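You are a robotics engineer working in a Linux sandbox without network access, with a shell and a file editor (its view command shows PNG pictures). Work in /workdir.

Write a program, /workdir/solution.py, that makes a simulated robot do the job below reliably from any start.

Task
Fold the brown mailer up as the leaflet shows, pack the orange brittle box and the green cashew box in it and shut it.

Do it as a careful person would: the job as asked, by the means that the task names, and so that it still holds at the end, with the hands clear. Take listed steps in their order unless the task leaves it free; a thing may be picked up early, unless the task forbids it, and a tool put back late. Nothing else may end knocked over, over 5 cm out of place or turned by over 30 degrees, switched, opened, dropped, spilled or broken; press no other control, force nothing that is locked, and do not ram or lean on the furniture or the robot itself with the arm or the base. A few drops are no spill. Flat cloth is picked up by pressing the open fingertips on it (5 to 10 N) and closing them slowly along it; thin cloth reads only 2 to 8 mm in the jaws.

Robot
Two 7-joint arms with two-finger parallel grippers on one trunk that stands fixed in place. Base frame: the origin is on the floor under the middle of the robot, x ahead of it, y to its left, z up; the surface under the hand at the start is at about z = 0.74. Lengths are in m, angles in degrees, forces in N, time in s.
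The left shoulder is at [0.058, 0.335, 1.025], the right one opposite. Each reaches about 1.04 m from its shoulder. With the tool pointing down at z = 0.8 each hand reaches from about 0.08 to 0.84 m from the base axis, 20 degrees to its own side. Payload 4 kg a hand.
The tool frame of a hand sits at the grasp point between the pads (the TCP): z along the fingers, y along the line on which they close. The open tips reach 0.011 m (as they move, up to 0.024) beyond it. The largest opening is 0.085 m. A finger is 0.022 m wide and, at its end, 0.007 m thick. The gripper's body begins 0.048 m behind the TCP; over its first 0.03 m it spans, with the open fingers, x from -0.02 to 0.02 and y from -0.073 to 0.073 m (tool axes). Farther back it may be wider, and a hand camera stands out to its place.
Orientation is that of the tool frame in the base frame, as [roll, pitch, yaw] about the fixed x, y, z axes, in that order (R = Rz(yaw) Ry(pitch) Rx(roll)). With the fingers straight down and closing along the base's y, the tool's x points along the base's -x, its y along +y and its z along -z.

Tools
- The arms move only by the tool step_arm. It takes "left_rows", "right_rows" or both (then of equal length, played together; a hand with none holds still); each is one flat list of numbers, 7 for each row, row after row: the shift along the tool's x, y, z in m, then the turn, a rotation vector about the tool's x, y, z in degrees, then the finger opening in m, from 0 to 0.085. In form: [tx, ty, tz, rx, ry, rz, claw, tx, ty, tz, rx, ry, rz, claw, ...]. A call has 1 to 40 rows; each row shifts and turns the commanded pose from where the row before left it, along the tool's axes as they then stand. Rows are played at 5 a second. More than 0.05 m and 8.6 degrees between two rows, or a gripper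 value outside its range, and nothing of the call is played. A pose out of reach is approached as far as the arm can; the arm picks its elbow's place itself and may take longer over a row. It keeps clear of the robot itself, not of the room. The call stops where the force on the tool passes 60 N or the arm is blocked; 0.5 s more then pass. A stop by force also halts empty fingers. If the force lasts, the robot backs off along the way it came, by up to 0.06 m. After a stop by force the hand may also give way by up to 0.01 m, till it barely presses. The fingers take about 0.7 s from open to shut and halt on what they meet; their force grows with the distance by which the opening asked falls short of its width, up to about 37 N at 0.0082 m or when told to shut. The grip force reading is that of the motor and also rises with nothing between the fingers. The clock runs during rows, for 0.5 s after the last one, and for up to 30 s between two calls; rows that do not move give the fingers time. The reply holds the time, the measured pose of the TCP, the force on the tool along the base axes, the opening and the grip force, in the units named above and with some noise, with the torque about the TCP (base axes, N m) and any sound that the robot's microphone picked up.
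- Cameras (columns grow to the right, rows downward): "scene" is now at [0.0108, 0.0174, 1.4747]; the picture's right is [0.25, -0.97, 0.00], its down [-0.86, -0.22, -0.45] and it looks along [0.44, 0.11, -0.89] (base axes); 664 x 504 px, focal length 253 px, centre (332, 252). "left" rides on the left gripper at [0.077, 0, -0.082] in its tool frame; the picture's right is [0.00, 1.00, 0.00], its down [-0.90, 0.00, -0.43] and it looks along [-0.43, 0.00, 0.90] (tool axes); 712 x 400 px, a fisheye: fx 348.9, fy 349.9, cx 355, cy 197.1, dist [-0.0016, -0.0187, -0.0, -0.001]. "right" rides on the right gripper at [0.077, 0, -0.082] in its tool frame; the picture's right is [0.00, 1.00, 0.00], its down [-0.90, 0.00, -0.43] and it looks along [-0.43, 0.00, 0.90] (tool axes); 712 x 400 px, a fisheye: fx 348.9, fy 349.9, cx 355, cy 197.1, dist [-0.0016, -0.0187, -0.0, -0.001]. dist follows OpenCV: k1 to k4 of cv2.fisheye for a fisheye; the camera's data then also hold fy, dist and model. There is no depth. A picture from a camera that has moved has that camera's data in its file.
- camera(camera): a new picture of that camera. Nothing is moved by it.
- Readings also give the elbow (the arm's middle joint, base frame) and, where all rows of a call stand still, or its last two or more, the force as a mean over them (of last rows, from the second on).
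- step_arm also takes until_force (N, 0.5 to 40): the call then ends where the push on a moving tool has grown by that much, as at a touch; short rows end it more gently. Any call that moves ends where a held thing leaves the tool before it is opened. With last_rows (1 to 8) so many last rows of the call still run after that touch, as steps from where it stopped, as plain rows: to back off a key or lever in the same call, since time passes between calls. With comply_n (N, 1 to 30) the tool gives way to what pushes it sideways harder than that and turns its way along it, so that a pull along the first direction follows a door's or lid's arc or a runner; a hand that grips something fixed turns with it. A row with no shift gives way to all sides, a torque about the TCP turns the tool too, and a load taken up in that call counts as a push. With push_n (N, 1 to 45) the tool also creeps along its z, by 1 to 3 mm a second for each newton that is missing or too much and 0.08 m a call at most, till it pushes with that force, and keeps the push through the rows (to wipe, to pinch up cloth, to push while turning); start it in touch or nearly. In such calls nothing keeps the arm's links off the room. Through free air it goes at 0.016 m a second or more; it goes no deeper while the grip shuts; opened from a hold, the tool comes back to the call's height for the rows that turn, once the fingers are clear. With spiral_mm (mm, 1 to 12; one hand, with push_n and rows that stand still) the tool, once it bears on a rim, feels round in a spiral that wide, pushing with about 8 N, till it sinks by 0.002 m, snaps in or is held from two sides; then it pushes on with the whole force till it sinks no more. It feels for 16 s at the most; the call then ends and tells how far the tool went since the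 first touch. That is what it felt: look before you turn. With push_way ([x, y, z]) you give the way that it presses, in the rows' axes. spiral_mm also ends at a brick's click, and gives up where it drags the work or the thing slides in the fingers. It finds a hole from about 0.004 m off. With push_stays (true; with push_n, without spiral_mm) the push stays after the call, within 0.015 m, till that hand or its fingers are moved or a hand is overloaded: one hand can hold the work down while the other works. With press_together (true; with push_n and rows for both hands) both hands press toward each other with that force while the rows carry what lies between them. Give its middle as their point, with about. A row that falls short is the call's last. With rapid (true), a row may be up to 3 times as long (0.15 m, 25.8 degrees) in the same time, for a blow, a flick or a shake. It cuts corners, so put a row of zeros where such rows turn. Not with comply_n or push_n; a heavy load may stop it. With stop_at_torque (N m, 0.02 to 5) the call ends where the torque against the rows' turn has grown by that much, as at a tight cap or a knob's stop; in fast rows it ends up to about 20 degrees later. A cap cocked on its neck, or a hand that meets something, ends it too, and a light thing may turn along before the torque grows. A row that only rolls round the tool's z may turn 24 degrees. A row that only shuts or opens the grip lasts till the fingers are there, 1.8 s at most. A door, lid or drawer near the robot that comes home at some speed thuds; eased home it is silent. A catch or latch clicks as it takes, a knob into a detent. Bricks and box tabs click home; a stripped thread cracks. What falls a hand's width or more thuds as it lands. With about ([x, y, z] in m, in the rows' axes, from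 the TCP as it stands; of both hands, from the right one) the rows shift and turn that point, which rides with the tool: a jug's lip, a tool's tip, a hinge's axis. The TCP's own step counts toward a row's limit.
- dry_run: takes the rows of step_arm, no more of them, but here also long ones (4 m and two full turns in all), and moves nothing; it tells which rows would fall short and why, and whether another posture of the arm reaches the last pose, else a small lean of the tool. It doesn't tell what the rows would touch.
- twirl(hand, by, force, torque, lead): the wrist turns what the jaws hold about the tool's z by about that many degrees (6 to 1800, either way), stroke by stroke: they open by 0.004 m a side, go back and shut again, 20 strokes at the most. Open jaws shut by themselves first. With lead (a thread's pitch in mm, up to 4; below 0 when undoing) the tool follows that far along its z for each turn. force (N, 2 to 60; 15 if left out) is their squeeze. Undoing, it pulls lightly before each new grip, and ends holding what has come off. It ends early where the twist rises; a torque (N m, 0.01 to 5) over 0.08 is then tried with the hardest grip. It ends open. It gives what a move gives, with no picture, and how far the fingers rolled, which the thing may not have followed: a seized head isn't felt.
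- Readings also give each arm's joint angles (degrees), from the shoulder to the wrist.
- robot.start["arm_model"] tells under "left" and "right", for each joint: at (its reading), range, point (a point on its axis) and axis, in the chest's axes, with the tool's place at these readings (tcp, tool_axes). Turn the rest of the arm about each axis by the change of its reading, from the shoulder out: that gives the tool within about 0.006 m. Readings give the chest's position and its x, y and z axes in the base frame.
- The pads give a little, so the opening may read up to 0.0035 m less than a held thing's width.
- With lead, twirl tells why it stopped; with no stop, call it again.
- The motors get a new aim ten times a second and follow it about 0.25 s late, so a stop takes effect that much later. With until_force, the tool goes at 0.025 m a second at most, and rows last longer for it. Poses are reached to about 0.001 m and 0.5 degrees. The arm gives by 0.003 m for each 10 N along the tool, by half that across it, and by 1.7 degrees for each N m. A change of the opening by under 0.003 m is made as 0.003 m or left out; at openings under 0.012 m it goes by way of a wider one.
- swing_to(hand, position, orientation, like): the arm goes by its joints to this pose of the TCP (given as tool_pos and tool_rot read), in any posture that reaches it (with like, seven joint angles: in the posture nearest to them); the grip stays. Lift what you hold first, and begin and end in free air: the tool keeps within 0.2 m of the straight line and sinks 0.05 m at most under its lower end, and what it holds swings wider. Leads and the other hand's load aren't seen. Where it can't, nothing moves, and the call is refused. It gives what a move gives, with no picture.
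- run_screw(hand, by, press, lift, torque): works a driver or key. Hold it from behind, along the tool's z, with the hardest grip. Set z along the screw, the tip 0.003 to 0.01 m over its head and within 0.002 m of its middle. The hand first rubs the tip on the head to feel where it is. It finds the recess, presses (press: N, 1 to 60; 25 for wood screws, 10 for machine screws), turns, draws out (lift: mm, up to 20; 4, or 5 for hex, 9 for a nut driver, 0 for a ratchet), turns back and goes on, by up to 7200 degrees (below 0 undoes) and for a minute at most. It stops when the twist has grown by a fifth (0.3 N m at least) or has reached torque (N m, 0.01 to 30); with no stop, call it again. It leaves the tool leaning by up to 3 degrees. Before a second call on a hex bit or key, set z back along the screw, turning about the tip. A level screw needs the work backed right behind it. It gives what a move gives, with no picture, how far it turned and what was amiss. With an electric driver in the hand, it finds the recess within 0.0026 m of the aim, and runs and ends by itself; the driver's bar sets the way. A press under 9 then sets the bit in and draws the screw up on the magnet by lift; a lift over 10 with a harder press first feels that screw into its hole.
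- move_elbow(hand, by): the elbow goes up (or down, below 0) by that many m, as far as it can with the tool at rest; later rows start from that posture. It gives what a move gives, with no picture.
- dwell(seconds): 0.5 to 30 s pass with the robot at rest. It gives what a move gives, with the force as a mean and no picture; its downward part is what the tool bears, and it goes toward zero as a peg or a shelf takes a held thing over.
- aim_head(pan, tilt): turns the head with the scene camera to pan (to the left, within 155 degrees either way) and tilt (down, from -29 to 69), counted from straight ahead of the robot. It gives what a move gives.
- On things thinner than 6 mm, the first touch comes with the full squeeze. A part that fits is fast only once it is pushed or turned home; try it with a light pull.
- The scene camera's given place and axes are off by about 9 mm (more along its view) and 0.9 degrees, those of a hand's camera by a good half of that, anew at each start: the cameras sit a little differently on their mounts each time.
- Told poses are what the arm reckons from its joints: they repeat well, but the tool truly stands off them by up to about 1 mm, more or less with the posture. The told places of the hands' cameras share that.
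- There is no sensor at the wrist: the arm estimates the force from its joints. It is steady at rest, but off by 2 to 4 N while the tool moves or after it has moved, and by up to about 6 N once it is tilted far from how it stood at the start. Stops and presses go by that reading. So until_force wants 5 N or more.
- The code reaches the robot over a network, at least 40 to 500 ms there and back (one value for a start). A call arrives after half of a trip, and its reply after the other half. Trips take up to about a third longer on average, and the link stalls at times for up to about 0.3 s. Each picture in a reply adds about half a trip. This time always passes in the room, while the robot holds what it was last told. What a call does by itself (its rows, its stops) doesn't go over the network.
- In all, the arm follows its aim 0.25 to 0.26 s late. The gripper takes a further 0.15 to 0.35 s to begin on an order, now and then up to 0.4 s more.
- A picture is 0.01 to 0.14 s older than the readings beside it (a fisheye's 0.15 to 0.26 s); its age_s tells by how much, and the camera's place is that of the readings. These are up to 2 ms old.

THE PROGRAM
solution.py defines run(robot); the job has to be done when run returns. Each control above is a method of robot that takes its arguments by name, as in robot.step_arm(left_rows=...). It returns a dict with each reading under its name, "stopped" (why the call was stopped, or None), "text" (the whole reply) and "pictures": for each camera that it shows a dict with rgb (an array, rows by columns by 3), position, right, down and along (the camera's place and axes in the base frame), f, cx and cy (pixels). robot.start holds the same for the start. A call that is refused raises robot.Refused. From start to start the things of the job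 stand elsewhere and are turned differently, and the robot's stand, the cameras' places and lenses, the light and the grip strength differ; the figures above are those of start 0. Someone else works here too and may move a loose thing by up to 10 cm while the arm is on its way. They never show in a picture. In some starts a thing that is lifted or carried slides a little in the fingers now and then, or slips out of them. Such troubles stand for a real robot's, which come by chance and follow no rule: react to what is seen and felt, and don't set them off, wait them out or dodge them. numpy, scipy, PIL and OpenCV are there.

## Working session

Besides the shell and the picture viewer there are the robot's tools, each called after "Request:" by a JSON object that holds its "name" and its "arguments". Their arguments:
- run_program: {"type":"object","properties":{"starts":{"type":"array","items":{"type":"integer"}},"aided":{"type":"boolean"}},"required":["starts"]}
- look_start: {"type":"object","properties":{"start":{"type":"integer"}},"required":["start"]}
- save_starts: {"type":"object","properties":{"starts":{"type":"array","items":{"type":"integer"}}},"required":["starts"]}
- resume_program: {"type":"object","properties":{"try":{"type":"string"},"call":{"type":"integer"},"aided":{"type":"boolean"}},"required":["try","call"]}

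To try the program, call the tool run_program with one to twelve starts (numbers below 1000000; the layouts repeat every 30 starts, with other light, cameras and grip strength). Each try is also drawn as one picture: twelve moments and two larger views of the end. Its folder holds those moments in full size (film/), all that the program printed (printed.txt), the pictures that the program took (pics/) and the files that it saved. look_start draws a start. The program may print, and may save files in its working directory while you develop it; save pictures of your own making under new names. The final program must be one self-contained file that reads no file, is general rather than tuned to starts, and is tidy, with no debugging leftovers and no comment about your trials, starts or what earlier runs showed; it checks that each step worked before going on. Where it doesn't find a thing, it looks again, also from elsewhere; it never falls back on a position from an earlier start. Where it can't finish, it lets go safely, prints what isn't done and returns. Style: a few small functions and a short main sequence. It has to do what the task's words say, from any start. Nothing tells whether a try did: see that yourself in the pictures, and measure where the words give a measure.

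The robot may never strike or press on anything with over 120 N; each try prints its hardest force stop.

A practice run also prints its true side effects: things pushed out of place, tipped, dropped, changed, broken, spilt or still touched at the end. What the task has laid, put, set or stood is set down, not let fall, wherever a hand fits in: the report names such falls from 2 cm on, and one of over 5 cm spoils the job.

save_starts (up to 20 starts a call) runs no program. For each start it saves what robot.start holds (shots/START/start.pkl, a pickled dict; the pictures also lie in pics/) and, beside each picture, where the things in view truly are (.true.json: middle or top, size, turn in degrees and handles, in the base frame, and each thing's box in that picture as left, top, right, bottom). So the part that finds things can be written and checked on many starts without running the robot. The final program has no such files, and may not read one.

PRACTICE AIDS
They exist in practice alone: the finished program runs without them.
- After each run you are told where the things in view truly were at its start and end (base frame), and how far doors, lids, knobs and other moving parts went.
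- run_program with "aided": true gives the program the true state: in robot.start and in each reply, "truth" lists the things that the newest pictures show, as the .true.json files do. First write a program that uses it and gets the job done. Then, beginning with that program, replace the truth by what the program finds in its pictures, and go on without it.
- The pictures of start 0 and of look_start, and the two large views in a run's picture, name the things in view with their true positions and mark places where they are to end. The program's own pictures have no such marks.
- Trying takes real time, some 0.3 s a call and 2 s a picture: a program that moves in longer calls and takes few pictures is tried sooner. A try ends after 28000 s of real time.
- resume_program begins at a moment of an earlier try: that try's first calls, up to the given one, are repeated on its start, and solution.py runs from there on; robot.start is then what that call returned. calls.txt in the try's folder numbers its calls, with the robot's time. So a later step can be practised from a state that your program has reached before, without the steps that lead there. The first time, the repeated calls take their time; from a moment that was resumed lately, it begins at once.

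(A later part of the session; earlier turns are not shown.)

```bash
cd /workdir && ls && wc -l src/*.py solution.py
```

```text
build.sh
c.py
c2.py
cam.py
cart.py
cart2.py
chk.py
dbg.py
dry.py
e1.py
e2.py
e3.py
e4.py
e5.py
e6.py
e7.py
e8.py
e9.py
flt
geo.py
keep
kin.py
lg
lib.py
m.png
m2.png
mean.npy
mk.sh
pics
replay.py
room.py
room2.py
room3.py
runs
sheet.py
shots
sm
smoke.py
solution.py
src
start0
steps.py
steps_051.py
tab.py
v1.py
v2.py
v3.py
v4.py
  139 src/a_model.py
  138 src/b_vision.py
  162 src/c_rig.py
  308 src/d_steps.py
  104 src/e_pack.py
   76 src/f_main.py
  102 src/z_dbg.py
 1031 solution.py
 2060 total
```

```bash
cd /workdir && cat src/a_model.py src/b_vision.py
```

```text
"""Fold the mailer, pack the two small boxes in it and shut it.

Places on the mailer are (u, v, z) in mm: u to the right, v toward the lid, z up from the table.
"""
import re
from collections import namedtuple
from contextlib import suppress
from functools import partial

import cv2
import numpy as np
from scipy import ndimage
from scipy.optimize import least_squares
from scipy.spatial.transform import Rotation as Rot

TABLE = 0.740
CARD = 2.7
CARTONS = {'orange': (95, 45, 18), 'green': (80, 50, 20)}
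DOWN = np.diag([-1.0, 1.0, -1.0])


class Trouble(Exception):
    """A step did not work."""


# ---------------------------------------------------------------- geometry

def rot(axis, deg):
    return Rot.from_euler(axis, deg, degrees=True).as_matrix()


def cs(deg):
    return np.cos(np.radians(deg)), np.sin(np.radians(deg))


def reach(w):
    """How far the fingertips stand beyond the TCP at the opening w (both in m)."""
    return 0.011 + np.sqrt(0.0575 ** 2 - (w / 2 - 0.0057) ** 2) - 0.044


def tool(cam, to=0, lean=0):
    """Fingers down with the camera toward the bearing `cam`; the wrist leans by `lean` toward the bearing `to`."""
    return rot('z', to) @ rot('y', lean) @ rot('z', cam - to + 180) @ DOWN


class Frame:
    """A place and a turn on the table."""

    def __init__(self, x, y, yaw):
        self.o, self.yaw, self.R = np.array([x, y, TABLE]), yaw, rot('z', yaw)

    def point(self, p):
        return self.o + np.asarray(p, float) @ self.R.T / 1000

    def local(self, point):
        return (point - self.o) @ self.R * 1000

    def turn_to(self, other):
        return (other.yaw - self.yaw + 180) % 360 - 180

    def near(self, other, mm, degrees):
        return np.linalg.norm(self.local(other.o)) < mm and abs(self.turn_to(other)) < degrees

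    def pose(self, tip, R, w=0.0, side=0):
        """The tool's pose with its tip (side 0) or one pad's tip (side 1 or -1) at `tip`."""
        R = self.R @ R
        return self.point(tip) - R @ [0, side * w / 2, reach(w)], R, w


# ---------------------------------------------------------------- the mailer's blank

def blank_panels():
    """For each panel: its parent, a point and the direction of its crease, and its outline."""
    def both_halves(half):
        return half + [(-u, v) for u, v in half[::-1]]
    panels = {
        'base': (None, None, None, both_halves([(103.3, -61.5), (103.3, 61.5)])),
        'front': ('base', (0, -61.5), (-1, 0), both_halves([(100, -61.5), (100, -124)])),
        'back': ('base', (0, 61.5), (1, 0), both_halves([(100, 61.5), (100, 124.5)])),
        'lid': ('back', (0, 124.5), (1, 0), both_halves([(92, 124.5), (92, 244)])),
        'flap': ('lid', (0, 244), (1, 0), both_halves([(88, 244), (88, 288), (83, 299), (72, 303.5)])),
    }
    ear = [(100, 64.5), (156, 64.5), (160, 68), (160, 106), (135, 120), (100, 123)]
    inner = [(173.1, 59), (236, 56), (236, 43), (239.5, 41), (239.5, 23), (236, 21)]
    for side, s in (('right', 1), ('left', -1)):
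        for name, parent, outline in (
                ('back ear', 'back', ear),
                ('front ear', 'front', [(u, -v) for u, v in ear]),
                ('wing', 'lid', [(91.8, 128), (100, 128.5), (114, 135), (126, 146), (138, 162), (147, 179),
                                 (147, 220), (91.8, 238)]),
                ('outer', 'base', [(103.3, -62), (166.2, -62.5), (166.2, 62.5), (103.3, 62)]),
                ('top', side + ' outer', [(166.2, -60), (173.1, -60), (173.1, 60), (166.2, 60)]),
                ('inner', side + ' top', inner + [(u, -v) for u, v in inner[::-1]])):
            panels[f'{side} {name}'] = (parent, (s * outline[0][0], 0), (0, -s), [(s * u, v) for u, v in outline])
    return panels


PANELS = blank_panels()


def placements(angles):
    """The turn and shift that take each panel's middle plane from the flat blank to its folded place."""
    placed = {'base': (np.eye(3), np.array([0, 0, CARD / 2]))}
    for name, (parent, point, axis, _) in PANELS.items():
        if parent:
            Q = cv2.Rodrigues(np.radians(angles.get(name, 0)) * np.array([*axis, 0.0]))[0]
            (R, t), point = placed[parent], np.array([*point, 0.0])
            placed[name] = R @ Q, R @ (point - Q @ point) + t
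    return placed


def spot(panel, u, v, angles, face=-1):
    """Place and normal of the outside (face -1) or inside (face 1) of a panel at (u, v) of the flat blank."""
    R, t = placements(angles)[panel]
    return R @ [u, v, face * CARD / 2] + t, face * R[:, 2]


def rim_points(outline, low, high, pitch):
    """Points along an outline, once at each of two heights."""
    corners = np.array(outline, float)
    points = np.vstack([np.linspace(a, b, int(np.linalg.norm(b - a) / pitch) + 1, endpoint=False)
                        for a, b in zip(corners, np.roll(corners, -1, 0))])
    return np.array([np.c_[points, np.full(len(points), z)] for z in (low, high)])


RIMS = {name: rim_points(panel[3], -CARD / 2, CARD / 2, 5) for name, panel in PANELS.items()}


def mailer_shape(frame, angles):
    """The rims of both faces of every panel, in the base frame."""
    return [frame.point(RIMS[name] @ R.T + t) for name, (R, t) in placements(angles).items()]


def carton_shape(colour, floor=0.0):
    """Like mailer_shape, for the small box of that colour lying at the height `floor`."""
    length, width, height = CARTONS[colour]
    corners = np.array([(1, -1), (1, 1), (-1, 1), (-1, -1)]) * [length / 2, width / 2]
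    rims = rim_points(corners, floor, floor + height, 3)
    return lambda frame, angles: [frame.point(rims)]


# ---------------------------------------------------------------- vision

class View:
    """A picture, with the colours of its pixels counted from the table's."""

    def __init__(self, name, picture, mounts):
        self.name, self.data, self.mounts = name, picture, mounts
        self.axes = np.array([picture[key] for key in ('right', 'down', 'along')])
        rgb = cv2.GaussianBlur(picture['rgb'].astype(np.float32), (0, 0), 0.7) + 6
        tint = np.log(rgb[..., :2] / rgb[..., 2:])
        top = table_grid(0.32, 0.75, -0.55, 0.4, 0.01)
        seen = self.sample(tint, top)[self.sample(rgb[..., 1], top) > 50]
        table = np.median(seen[seen[:, 0] < np.percentile(seen[:, 0], 20) + 0.15], 0)
        red, green = (tint - table.astype(np.float32)).transpose(2, 0, 1)
        dark = (rgb.max(2) < 0.4 * np.median(self.sample(rgb[..., 0], top))).astype(np.uint8)
        self.size, self.clear = red.shape, 1 - cv2.dilate(cv2.erode(dark, np.ones((5, 5))), np.ones((15, 15)))
        self.colours = {'brown': np.clip((red - 0.1) / 0.3, 0, 1) * (red < 1.0),
                        'orange': without_print(np.clip((red - green - 0.33) / 0.14, 0, 1)),
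                        'green': without_print(np.clip((green - red - 0.06) / 0.14, 0, 1))}

    def project(self, points):
        """Pixels of base-frame points; the mount (mm, degrees) corrects the camera's told pose."""
        mount, c = self.mounts[self.name], self.data
        turn = cv2.Rodrigues(np.radians(mount[3:]))[0]
        p = (points - c['position']) @ (turn @ self.axes).T + mount[:3] / 1000
        r = np.hypot(p[..., 0], p[..., 1]) + 1e-9
        angle = np.arctan2(r, p[..., 2])
        if c.get('model') == 'fisheye':
            angle = np.minimum(angle, 1.4)
            radius = angle * np.polyval([*c['dist'][::-1], 1], angle ** 2)
        else:
            radius = np.tan(np.minimum(angle, 1.4))
        return p[..., :2] * (radius / r)[..., None] * [c['f'], c.get('fy', c['f'])] + [c['cx'], c['cy']]

    def sample(self, image, points):
        return lookup(image, self.project(points))

    def silhouette(self, outlines):
        mask = np.zeros(self.size, np.uint8)
        for faces in outlines:
            for face in self.project(faces):
                cv2.fillPoly(mask, [np.round(face * 16).astype(np.int32)], 1, shift=4)
        return mask.astype(np.float32)

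    def outline(self, outlines):
        """The rim points that stand against the background: their numbers, pixels and outward normals."""
        pixels = [self.project(faces) for faces in outlines]
        normals = []
        for faces in pixels:
            rim = faces.mean(0)
            along = np.roll(rim, -1, 0) - np.roll(rim, 1, 0)
            n = along[:, ::-1] * [1, -1] / (np.linalg.norm(along, axis=1, keepdims=True) + 1e-9)
            normals.append(n * np.sign((n * (rim - rim.mean(0))).sum()))
        pixels, normals = np.concatenate(pixels, 1), np.vstack(normals)
        face = ((pixels[1] - pixels[0]) * normals).sum(1) > 0
        number = np.arange(len(face)) + face * len(face)
        pixels = pixels.reshape(-1, 2)[number]
        beyond = pixels[:, None] + normals[:, None] * np.c_[[2, 3.5, 5]]
        free = lookup(self.clear - self.silhouette(outlines), beyond).min(1) > 0.9
        return number[free], pixels[free], normals[free]

    def edges(self, colour, pixels, normals, span):
        """How far along each normal the colour ends, within `span` pixels; NaN where no such edge shows."""
        steps = np.arange(-span - 2.5, span + 3)
        profile = lookup(self.colours[colour], pixels[:, None] + normals[:, None] * steps[:, None], np.nan)
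        windows = np.lib.stride_tricks.sliding_window_view(profile, 6, axis=1)
        drop = np.nan_to_num(windows @ [1, 1, 1, -1, -1, -1] / 3)
        best = np.argmax(drop - 0.2 * np.abs(np.arange(-span, span + 1)) / span, 1)
        window = windows[np.arange(len(best)), best]
        level = (window - window[:, 5:]) / np.maximum(window[:, :1] - window[:, 5:], 0.1)
        return np.where(drop[np.arange(len(best)), best] > 0.45, best - span + np.clip(level, 0, 1).sum(1) - 3, np.nan)


def without_print(colour):
    """A colour's map with the holes filled that lettering leaves in it."""
    return np.maximum(colour, ndimage.binary_erosion(ndimage.binary_fill_holes(colour > 0.5), iterations=2))


def lookup(image, pixels, outside=0):
    pixels = pixels.astype(np.float32)
    if not pixels.size:
        return np.zeros(pixels.shape[:-1], np.float32)
    return cv2.remap(image, pixels[..., 0], pixels[..., 1], cv2.INTER_LINEAR, borderValue=outside)


def table_grid(x0, x1, y0, y1, pitch, z=0.0):
    x, y = np.meshgrid(np.arange(x0, x1, pitch), np.arange(y0, y1, pitch), indexing='ij')
    return np.dstack([x, y, np.full(x.shape, TABLE + z)])


def search(view, colour, shape, frame, angles, turns, height=0.0):
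    """The place and turn at which the shape's silhouette best covers its colour, anywhere on the table."""
    pitch = 0.005
    grid = table_grid(-0.2, 1.3, -0.85, 0.65, pitch, height / 1000)
    seen = view.sample(2 * view.colours[colour] - 1, grid)
    spectrum, half = np.fft.rfft2(seen), np.array(seen.shape) // 2
    best = (-np.inf, frame)
    for turn in turns:
        cover = view.sample(view.silhouette(shape(Frame(*frame.o[:2], frame.yaw + turn), angles)), grid)
        score = np.fft.fftshift(np.fft.irfft2(spectrum * np.fft.rfft2(cover).conj(), seen.shape))
        shift = np.unravel_index(score.argmax(), score.shape) - half
        if score.max() > best[0]:
            best = score.max(), Frame(*(frame.o[:2] + shift * pitch), frame.yaw + turn)
    return best[1]


def fit(views, colour, shape, frame, angles, calibrate=False):
    """Fit the place, the turn and the fold angles to the colour's edges, and on request the cameras' mounts.

    Gives the share of the outline that was found, the frame and the angles.
    """
    cameras = sorted({view.name for view in views}) if calibrate else []
    prior = np.r_[frame.o[:2] * 1000, frame.yaw, list(angles.values()), np.zeros(6 * len(cameras))]
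    spread = np.r_[100, 100, 30, np.full(len(angles), 2.0), np.tile([3, 3, 3, 0.4, 0.4, 0.4], len(cameras))]

    def unpack(x):
        views[0].mounts.update(zip(cameras, x[3 + len(angles):].reshape(-1, 6)))
        return Frame(x[0] / 1000, x[1] / 1000, x[2]), dict(zip(angles, x[3:]))

    def misfit(x, matches, scale):
        points = np.concatenate(shape(*unpack(x)), 1).reshape(-1, 3)
        gaps = np.concatenate([((view.project(points[number]) - target) * normals).sum(1)
                               for view, number, target, normals in matches])
        return np.r_[gaps / (1 + (gaps / scale) ** 2) ** 0.25, (x - prior) / spread]

    x = prior.copy()
    for span in (16, 12, 8, 5, 3, 3):
        outlines, matches, offsets = shape(*unpack(x)), [], []
        for view in views:
            number, pixels, normals = view.outline(outlines)
            offset = view.edges(colour, pixels, normals, span)
            found = ~np.isnan(offset)
            matches.append((view, number[found], (pixels + normals * offset[:, None])[found], normals[found]))
            offsets += list(offset)
        x = least_squares(misfit, x, args=(matches, span / 6), x_scale=spread, max_nfev=6).x
    return (np.abs(offsets) < 2).sum() / max(len(offsets), 30), *unpack(x)
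```

```bash
cd /workdir && cat src/c_rig.py
```

```text
# ---------------------------------------------------------------- motion

# Where the mailer lies for the front and back walls, for the right side wall, and for the rest.
WORK, SIDE, TRAY = Frame(0.45, -0.23, -90), Frame(0.487, -0.22, -90), Frame(0.435, -0.22, -90)
PARK = Frame(0.46, -0.225, -90)


def between(a, b, t):
    """The pose at the share t of the way from a to b."""
    turn = Rot.from_matrix(a[1].T @ b[1]).as_rotvec()
    return a[0] + t * (b[0] - a[0]), a[1] @ Rot.from_rotvec(t * turn).as_matrix(), a[2] + t * (b[2] - a[2])


def apart(a, b):
    """The distance (m) and the angle (degrees) between two poses."""
    return np.array([np.linalg.norm(b[0] - a[0]), np.degrees(Rot.from_matrix(a[1].T @ b[1]).magnitude())])


def split(paths, step):
    """Cut the hands' paths into rows that the arms can play: for each row, a pose for each hand."""
    rows = [{hand: hand.aim for hand in paths}]
    for i in range(max(map(len, paths.values()))):
        legs = {hand: (rows[-1][hand], path[min(i, len(path) - 1)]) for hand, path in paths.items()}
        count = max(int(np.ceil((apart(*leg) / [step, 8.4]).max())) for leg in legs.values())
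        for t in np.linspace(0, 1, max(count, 1) + 1)[1:]:
            rows.append({hand: between(*leg, t) for hand, leg in legs.items()})
    return rows[1:]


class Hand:
    """One hand. Places (mm) and bearings are given as for the right hand; the left hand mirrors them."""

    def __init__(self, rig, name, sign):
        self.rig, self.name, self.sign = rig, name, sign
        self.aim = self.measured()

    def read(self, what):
        return np.array(self.rig.last[f'{self.name}_{what}'])

    def measured(self):
        return self.read('tool_pos'), rot('xyz', self.read('tool_rot')), min(float(self.read('width')), 0.085)

    def tip(self):
        """Where the fingertips are on the mailer."""
        p, R, w = self.measured()
        return self.rig.box.local(p + R[:, 2] * reach(w))

    def at(self, tip, cam=270, to=0, lean=0, w=0, side=0, spin=0, frame=None):
        """The pose with the tip at `tip`; see tool and Frame.pose. `spin` then turns it about the u axis."""
        if self.sign < 0:
            cam, to = 180 - cam, 180 - to
        R = rot('x', spin) @ tool(cam, to, lean)
        return (frame or self.rig.box).pose(np.multiply(tip, [self.sign, 1, 1]), R, w / 1000, self.sign * side)

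    def touch(self, place, normal, cam, to, lean, gap=0):
        """The pose in which the shut fingertips touch a face of the card."""
        return self.at(place + normal * (gap + np.abs(normal @ tool(cam, to, lean)) @ [11, 7, 0]), cam, to, lean)

    def row(self, pose):
        """The numbers of the row that leads from the commanded pose to this one."""
        (p, R, _), self.aim = self.aim, pose
        turn = Rot.from_matrix(R.T @ pose[1]).as_rotvec(degrees=True)
        return [float(x) for x in (*(pose[0] - p) @ R, *turn, np.clip(pose[2], 0, 0.085))]

    def bearing(self, R):
        """The camera's bearing, counted without a jump over the wrist's range of roll."""
        R = rot('z', 90) @ R
        x = Rot.align_vectors([[0, 0, -1]], [R[:, 2]])[0].apply(R[:, 0])
        return (np.degrees(np.arctan2(x[1], self.sign * x[0])) + 45) % 360 - 45

    def route(self, goal, height):
        """Up to `height` (mm), across, and down to `goal`."""
        a, b = ((np.r_[p[:2], max(p[2], TABLE + height / 1000)], R, w) for p, R, w in (self.aim, goal))
        start, end = self.bearing(a[1]), self.bearing(b[1])
        rolls = [(between(a, b, t)[0], tool(self.sign * (start + t * (end - start) - 90)), b[2]) for t in (1 / 3, 2 / 3)]
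        return [a, *rolls * bool(abs(end - start) > 120), b, goal]

    def move(self, *poses, **options):
        return self.rig.play({self: poses}, **options)

    def go(self, goal, height):
        self.move(*self.route(goal, height), step=0.045)

    def expect_grip(self, low, high, what):
        if not low <= 1000 * self.read('width') <= high:
            raise Trouble(f'the {self.name} hand does not hold {what}')


class Rig:
    """The robot, and the mailer as it was last seen."""

    def __init__(self, robot):
        self.robot, self.last = robot, robot.start
        self.hands = self.left, self.right = Hand(self, 'left', -1), Hand(self, 'right', 1)
        self.mounts = {name: np.zeros(6) for name in ('scene', 'left', 'right')}
        self.box, self.angles, self.calibrated = WORK, {}, False
        self.busy, self.heard, self.locked, self.packed = [], '', set(), {}

    def do(self, control, **arguments):
        self.last = getattr(self.robot, control)(**arguments)
        self.heard += self.last.get('heard', '')

    def play(self, paths, step=0.03, **options):
        """Move hands together, each through its list of poses. Tells whether a touch ended the move."""
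        rows, self.busy, jolts = split(paths, step), list(paths), 0
        while rows:
            goals = {hand: hand.aim for hand in self.hands}
            numbers = {hand.name + '_rows': [x for row in rows[:40] for x in hand.row(row[hand])] for hand in rows[0]}
            self.do('step_arm', **numbers, **options)
            why = self.last['stopped'] or ''
            short = 'hand out of reach' in self.last['text']
            for hand in self.hands if why else rows[0] if short else ():
                hand.aim = *hand.measured()[:2], hand.aim[2]
            overloaded = 'blocked' in why or 'passed its limit' in why
            jolts += overloaded
            holder = any(f'({hand.name} hand)' in why for hand in self.hands if hand not in paths)
            if 'left the tool' in why or overloaded and holder and jolts < 3:
                rows = rows[max(int((re.findall(r'row (\d+)', why) or [len(rows[:40])])[0]) - 1, 0):]
                rows = split({hand: [row.get(hand, goals[hand]) for row in rows] for hand in self.hands}, step)
            elif short or overloaded:
                raise Trouble(why or 'a hand could not reach its place')
            elif why:
                return True
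            else:
                rows = rows[40:]
        return False

    def views(self, *cameras):
        return [View(name, self.robot.camera(camera=name)['pictures'][name], self.mounts) for name in cameras]


def park(rig, *hands, tip=(185, -50, 140), cam=270, lean=10):
    """Take hands to where they are clear of the mailer and their cameras see it."""
    rig.play({hand: hand.route(hand.at(tip, cam, 0, lean, frame=PARK), 110) for hand in hands}, step=0.045)
    for hand in hands:
        if apart(hand.aim, hand.measured())[0] > 0.0025:
            hand.aim = *hand.measured()[:2], 0.0


def raise_elbow(rig, beyond=0.24):
    """Bring the left elbow in over the arm, away from the room's side wall."""
    if rig.left.read('elbow')[1] > beyond:
        rig.do('move_elbow', hand='left', by=0.2)


def get_ready(rig):
    """Bring both arms into the posture that leaves their wrists room to roll, and aim the head at the table."""
    rig.play({hand: [(np.r_[hand.aim[0][:2], 1.09], hand.aim[1], 0.0)] for hand in rig.hands})
    for hand, y, posture in ((rig.left, 0.15, [20, 25, -10, 85, 5, 70, 150]), (rig.right, -0.25, [-20, 30, -55, 90, 28, 72, 140])):
        hand.aim = np.array([0.44, y, 1.09]), DOWN, 0.0
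        rig.do('swing_to', hand=hand.name, position=list(hand.aim[0]), orientation=[180, 0, 180], like=posture)
    rig.do('aim_head', pan=-8, tilt=57)


def let_go(rig):
    """Open the fingers a little and draw the hands back along them, the one that was moving first."""
    for hand in sorted(rig.hands, key=lambda hand: hand not in rig.busy):
        p, R, w = hand.measured()
        w = min(w + 0.012, 0.085) if w > 0.002 else 0.0
        hand.move(*[(p, R, w)] * 3, (p - 0.07 * R[:, 2], R, w))
```

```bash
cd /workdir && cat src/d_steps.py
```

```text
# ---------------------------------------------------------------- finding and squaring up the mailer

def find_mailer(rig, views, guesses):
    """The best fit among the guessed fold angles: near the last known place or, failing that, anywhere."""
    def best(frame):
        fits = [fit(views, 'brown', mailer_shape, frame, angles, not rig.calibrated) for angles in guesses]
        return max(fits, key=lambda f: f[0] + 0.02 * (f is fits[0]))
    found = best(rig.box) if rig.calibrated else (0,)
    if found[0] < 0.75:
        frame = search(views[0], 'brown', mailer_shape, rig.box, guesses[0], range(0, 360, 5))
        found = max(found, best(frame), key=lambda f: f[0])
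    return found


def look(rig, change=()):
    """Find the mailer's place and fold angles; it may have taken on the angles in `change`, fully or in part."""
    guesses = [{**rig.angles, **{panel: np.interp(share, [0, 1], [rig.angles.get(panel, 0), change[panel]])
                                 for panel in change}} for share in ((1, 0.55, 0) if change else (1,))]
    for tip in ((185, -50, 140), (185, -110, 200), (240, -80, 250)):
        park(rig, *rig.hands, tip=tip)
        share, box, angles = find_mailer(rig, rig.views('scene', 'left', 'right'), guesses)
        if share > 0.5:
            rig.box, rig.angles = box, angles
            return raise_elbow(rig)
    raise Trouble('the mailer was not found')


def drag(rig, place):
    """Slide the blank under two fingertips toward a place; a long turn is made in strokes, clear of the table's edges."""
    box, middle, turn = rig.box, np.array([0, 65, 0]), rig.box.turn_to(place)
    hub = place.point([0, 65 if abs(turn) < 35 else 35, 0])
    shift = hub - box.point(middle)
    if abs(turn) >= 35:
        turn = np.clip(turn, -45, 45) * (np.linalg.norm(shift) < 0.04)
    leftward = rot('z', box.yaw + turn / 2)[1, :2]
    pair = max([(148, 0), (-148, 0)], [(-148, 0), (148, 0)], [(0, 185), (0, -85)], [(0, -85), (0, 185)],
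               key=lambda p: leftward @ np.subtract(*p))

    def fingers(t, z):
        frame = Frame(*(box.point(middle) + t * shift)[:2], box.yaw + t * turn)
        return {hand: (frame.point([*p, z] - middle) - R[:, 2] * reach(0), R, 0.0)
                for hand, p, R in zip(rig.hands, pair, (tool(180, 90, 8), DOWN))}
    rig.play({hand: hand.route(pose, 120) for hand, pose in fingers(0, 20).items()}, step=0.045)
    way = [fingers(0, -2)] + [fingers(t, -2) for t in np.linspace(0, 1.15, 8)] + [fingers(1.15, 20)]
    rig.play({hand: [poses[hand] for poses in way] for hand in rig.hands}, step=0.015)


def pinch_front(H):
    """Take the standing front wall between the fingers."""
    H.go(H.at([-5, -85, 75], 0, 0, 10, 30), 150)
    H.move(*[H.at([-5, -61.5, z], 0, 0, 10, w) for z, w in [(72, 30), (35, 30)] + [(35, 0)] * 4])
    H.expect_grip(1.5, 6, 'the front wall')


def release_front(H):
    H.move(*[H.at([-5, -61.5, z], 0, 0, 10, w) for z, w in [(35, 0)] + [(36, 30)] * 3 + [(72, 30)]],
           H.at([-5, -85, 150], 0, 0, 10, 30))


def shift_tray(rig, place):
    """Slide the tray to a place by its front wall."""
    pinch_front(rig.right)
    rig.box = place
    rig.right.move(rig.right.at([-5, -61.5, 35], 0, 0, 10), step=0.015)
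    release_front(rig.right)


def bring(rig, place):
    """If the mailer is not near the place, slide it there."""
    if not rig.box.near(place, 22, 6):
        for _ in range(14):
            (shift_tray if rig.locked else drag)(rig, place)
            look(rig)
            if rig.box.near(place, 10, 2.5):
                return
        raise Trouble('the mailer would not slide into place')


def calibrate(rig):
    """Correct the cameras' mounts from pictures of the flat blank that are taken from opposite sides."""
    park(rig, *rig.hands)
    views = rig.views('scene', 'left', 'right')
    park(rig, *rig.hands, tip=(135, 120, 150), cam=90, lean=0)
    views += rig.views('left', 'right')
    rig.calibrated = fit(views, 'brown', mailer_shape, rig.box, {}, calibrate=True)[0] > 0.7


# ---------------------------------------------------------------- folding; A is the hand that acts, H the one that holds

def hold(H, u, v, depth, to, lean, height=120):
    """Press the shut fingertips on the card, aiming `depth` mm into it."""
    H.go(H.at([u, v, 25], 270, to, lean), height)
    H.move(H.at([u, v, CARD - depth], 270, to, lean))


def crease(A, pose_at, angles, back):
    """Push a panel through the angles, keep it there till the crease sets, and leave it by the angles in `back`."""
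    A.move(*map(pose_at, angles))
    A.rig.do('dwell', seconds=10)
    A.move(*map(pose_at, back))


def lift_wall(A, H, wall):
    """Peel up an ear of the back or the front wall, lift the wall by it, and flatten the ear again."""
    e, ear = (1 if wall == 'back' else -1), f'right {wall} ear'
    cam, top = 180 - 90 * e, 56 + 6 * e

    def pad(u, z, lean=8):
        return A.at([u, 92 * e, z], cam, 0, lean, 50, e)

    def grip(a, w=0, out=0):
        tip = rot('x', e * a) @ [119 + out, 30 * e, 19 + out] + [0, 61.5 * e, CARD / 2]
        return A.at(tip, cam, 0, 45, w, spin=e * a)

    def press(a):
        return A.touch(*spot(ear, 150, 78 * e, {ear: a, wall: 23}, face=1), cam, 0, 20)
    hold(H, 20, 32 * e, 17, -5 - 10 * e, 42)
    A.go(pad(169, 15), 150)
    A.move(pad(169, -1.5), pad(152, -1.5), step=0.004)
    A.move(*[pad(92 + 60 * cs(a)[0], 60 * cs(a)[1] - 0.5) for a in (5, 10, 20, 30, 40, 50, 58)])
    A.move(pad(150, 50), pad(175, 42, 20), pad(175, 10, 45), pad(128, 10, 45))
    A.move(grip(0, 24), grip(0, 12), *[grip(0)] * 3)
    A.expect_grip(1.5, 6, f'the {wall} ear')
    A.move(*map(grip, np.linspace(0, top, 8)))
    A.move(*map(grip, np.linspace(top, top / 2, 4)), *[grip(top / 2, 30)] * 2, grip(top / 2, 30, 35))
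    A.move(A.at([150, 75 * e, 75], cam, 0, 20), press(40), press(15), press(-7))
    A.move(press(50))


def fold_back_wall(A, H):
    """Reach under the lifted lid and push the back wall over, first by the lid and then by the wall itself."""
    def at(a, u=130):
        place = spot('back', np.interp(a, [82, 92], [u, 10]), np.interp(a, [82, 92], [200, 112]), {'back': a})
        return A.touch(*place, 90, np.interp(a, [50, 82, 92], [0, 20, 70]), np.interp(a, [82, 92, 120], [50, 30, 15]),
                       gap=np.interp(a, [20, 80], [14, 0]))
    hold(H, 55, -92, 12, -45, 45, height=80)
    A.go(at(20, 185), 130)
    crease(A, at, np.r_[20:82:5, 82:92:1.7, 92:140:2.6], (120, 100, 92))
    A.move(A.at([10, 135, 60], 90, 70, 25), A.at([220, 130, 80], 90, 40, 25))


def fold_front_wall(A, H):
    """Push the lifted front wall over by its upper edge."""
    def at(a):
        r, below = np.interp(a, [80, 110], [63, 48]), np.interp(a, [20, 80, 110], [12, 17, 0])
        return A.at([30, -74 - r * cs(a)[0], 1.4 + r * cs(a)[1] - below], 270, 0, np.interp(a, [20, 90], [0, 25]))
    hold(H, 15, 11, 17, 0, 28)
    A.go(A.at([30, -142, 8]), 120)
    crease(A, at, np.r_[17:90:9, 90:142:3], (100, 60))


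def fold_ear(A, wall):
    e, ear = (1 if wall == 'back' else -1), f'right {wall} ear'

    def at(a, out=47):
        to = np.interp(a, [0, 45, 145], [-25, -10, -15] if e > 0 else [-30, 0, 25])
        lean = np.interp(a, [90, 145], [43, 35]) if e > 0 else 28
        return A.touch(*spot(ear, 100 + out, 77 * e, {ear: a, wall: 77}), 270, to, lean)
    A.go(at(-15, 60 + 10 * e), 110)
    crease(A, at, np.linspace(-15, 150, 20), (130, 110, 90, 70))
    A.move(at(60, 60))


def fold_ears(A, H):
    """Push in the two ears on A's side."""
    hold(H, 20, 0, 10, 0, 15)
    fold_ear(A, 'back')
    fold_ear(A, 'front')


def under_side(A, outer, roll, w=0):
    """A fingertip on the outside of the inner side wall, which is rolled over the outer one by `roll` degrees."""
    top = min(roll - 10, 90)
    place, normal = spot('right inner', 218, 0, {'right outer': outer, 'right top': top, 'right inner': roll - top})
    lean = np.interp(outer, [30, 85], [30, 0])
    out = np.array([cs(lean)[0], 0, -cs(lean)[1]])
    return A.at(place + 4.5 * (normal * abs(normal @ out) + out), 270, 0, lean, w, 1)


def lift_side(A, H):
    """Peel up the free edge of the side flap, get under it and raise the flap."""
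    def pad(u, z):
        return A.at([u, 0, z], 270, 0, 8, 50, -1)
    arc = [(np.interp(a, [25, 45], [66, 63]), *cs(a)) for a in (5, 10, 20, 25, 30, 35, 40, 45, 50, 55)]
    hold(H, 18, 0, 13, 0, 3)
    A.go(pad(245, 15), 150)
    A.move(pad(245, -1.5), pad(230, -1.5), step=0.004)
    A.move(*[pad(164 + r * c, r * s - 0.5) for r, c, s in arc])
    A.move(pad(225, 55), pad(270, 55), A.at([255, 0, 40], 270, 0, 30), A.at([255, 0, 8], 270, 0, 30))
    A.move(*[under_side(A, a, 25) for a in (*range(0, 91, 10), 70, 50, 30, 15)], A.at([250, 0, 50], 270, 0, 30))


def pinch_ears(H):
    """Press on the two ears on H's side and draw them together, which stands the front and back walls upright."""
    def at(z, w):
        return H.at([100, 0, z], 180, w=w)
    H.go(at(80, 85), 110)
    H.move(at(68, 85), at(59, 85), step=0.004)
    H.move(*[at(np.interp(w, [53, 85], [49, 58]), w) for w in (*range(81, 52, -4), 53, 53)])


def pinch_side(H):
    """Take the finished side wall on H's side between the fingers."""
    H.go(H.at([100, 0, 85], w=35), 100)
    H.move(H.at([100, 0, 45], w=35), *[H.at([100, 0, 45], w=6)] * 3, H.at([100, 0, 41], w=6))
    H.expect_grip(7, 16, 'the side wall')


def roll_side(A):
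    """Roll the inner side wall over the ears, squeeze it to the outer one and press down till its tabs click home."""
    def at(u, z, w, side=0):
        return A.at([u, 30, z], 270, 270, 33, w, side)

    def press(*poses, **options):
        A.rig.heard = ''
        A.move(*poses, **options)
        if 'click' in A.rig.heard:
            A.rig.locked.add(A)
    A.go(A.at([255, 0, 8], 270, 0, 30), 130)
    A.move(*[under_side(A, a, 30) for a in range(0, 91, 10)], *[under_side(A, 90, 30, w) for w in (15, 30, 45, 60, 75, 75)])
    A.move(*[under_side(A, 90, roll, 75) for roll in np.linspace(30, 135, 15)])
    A.move(at(66, 33, 75, 1), at(70, 27, 65, 1), *[at(74, 27, w, 1) for w in (55, 45, 37, 32, 32)])
    press(*[at(105, 22, w, -1) for w in (26, 22, 18, 14, 8.3, 8.3, 8.3)])
    press(at(97, -5, 8.3), step=0.003)
    for squeeze in (6, 6, 3, 0):
        press(*[at(97, -7, 14)] * 5)
        if A in A.rig.locked:
            break
        press(*[at(97, -6, squeeze)] * 5)
    A.move(at(99, 10, 14), at(100, 20, 25), *[at(100, 24, 40)] * 2, at(100, 90, 40))


def fold_side(A, H):
    """Fold the double wall on A's side; H steadies the other side by its ears or, once that is done, by its wall."""
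    if A.name == 'right':
        pinch_ears(H)
        roll_side(A)
        H.move(H.at([100, -4, 64], 180, w=53), H.at([100, -15, 90], 180, w=53))
    else:
        pinch_side(H)
        roll_side(A)
        H.move(*[H.at([100, 0, 46], w=35)] * 3, H.at([100, 0, 85], w=35))


def fold_flap(A, H):
    """Fold the tuck flap forward while H holds the standing lid by a wing."""
    def wing(z, w, v=61.5):
        return H.at([130, v, z], 0, 0, 15, w)

    def at(a):
        return A.touch(*spot('flap', -76, 289, {'flap': a, 'back': 90}), 270, 0, 28)
    H.go(wing(185, 40), 200)
    H.move(wing(135, 40), *[wing(135, 0)] * 4)
    H.expect_grip(1.5, 6, 'the wing')
    A.go(at(-20), 275)
    crease(A, at, np.r_[-20:90:9, 90:135:4], (120, 100, 80, 55))
    A.move(A.at([100, 0, 215], 270, 0, 28), A.at([185, -50, 215], 270, 0, 10))
    H.move(*[wing(136, 40)] * 3, wing(190, 40), wing(190, 40, -50))


def fold_wing(A, H):
    """Fold the wing on A's side forward while H holds the front wall."""
    def at(a, out=45):
        return A.touch(*spot('right wing', 91.8 + out, 185, {'right wing': a, 'back': 90}), 180,
                       np.interp(a, [0, 60, 140], [-8, -5, -25]), np.interp(a, [90, 150], [50, 56]))
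    pinch_front(H)
    H.move(H.at([-5, -61.5, 29], 0, 0, 10))
    for pose in (between(A.aim, at(20, 95), 0.5), at(20, 95)):
        A.go(pose, 130)
        raise_elbow(A.rig, 0.3)
    A.move(at(-20, 85), at(-20))
    crease(A, at, np.r_[-20:145:9, 145:164:3], (120, 100, 80, 55))
    A.move(at(55, 70))
    release_front(H)


def fork(A, lid, back, w, tilt=50):
    """The open hand astride the lid's front corner, its rear fingertip on the lid `back` mm from the corner."""
    place, _ = spot('lid', -40, 244 - back, {'lid': lid, 'back': 90})
    return A.at(place, 0, 270, lid - tilt, w, -1)


def shut_lid(A, H):
    """Swing the lid down with one finger while the other bends the flap in behind the front wall."""
    def tuck(lid, flap):
        back, (c, s), (c2, s2) = np.interp(flap, [75, 116], [40, 55]), cs(50), cs(50 + flap)
        return fork(A, lid, back, back * (s - c * s2 / c2) + 3.5)
    H.go(H.at([140, 0, 80], 0, 0, 30), 110)
    H.move(H.at([108, 0, 75], 0, 0, 30), H.at([108, 0, 51], 0, 0, 30))
    behind = min(A.rig.angles.get('lid', 0), 50) - 7
    A.go(fork(A, behind, 38, 85, tilt=behind), 250)
    A.move(*[fork(A, lid, 40, 85, tilt=lid) for lid in np.linspace(behind + 7, 48, 13)])
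    A.move(*[tuck(50, flap) for flap in (75, 85, 95, 105, 110, 116, 116, 116)])
    A.move(*[tuck(lid, 116) for lid in (54, 58, 62, 66, 69)])
    A.move(*[fork(A, 69, 55, w) for w in range(58, 86, 3)])
    A.move(*[fork(A, lid, 55, 85, tilt=lid - 19) for lid in range(72, 94, 3)])
    A.move(A.at([-40, -20, 110], 0, w=85, side=-1), A.at([0, -48, 110], 0))
    H.move(H.at([108, 0, 75], 0, 0, 30), H.at([185, -50, 140], 0, 0, 10))


def press_lid(A):
    """Press the lid home lightly by the middle of its front edge."""
    A.go(A.at([0, -48, 85], 0), 110)
    A.move(A.at([0, -48, 60], 0), step=0.005)
    A.rig.do('dwell', seconds=10)
    A.move(A.at([0, -48, 66], 0), step=0.001)
```

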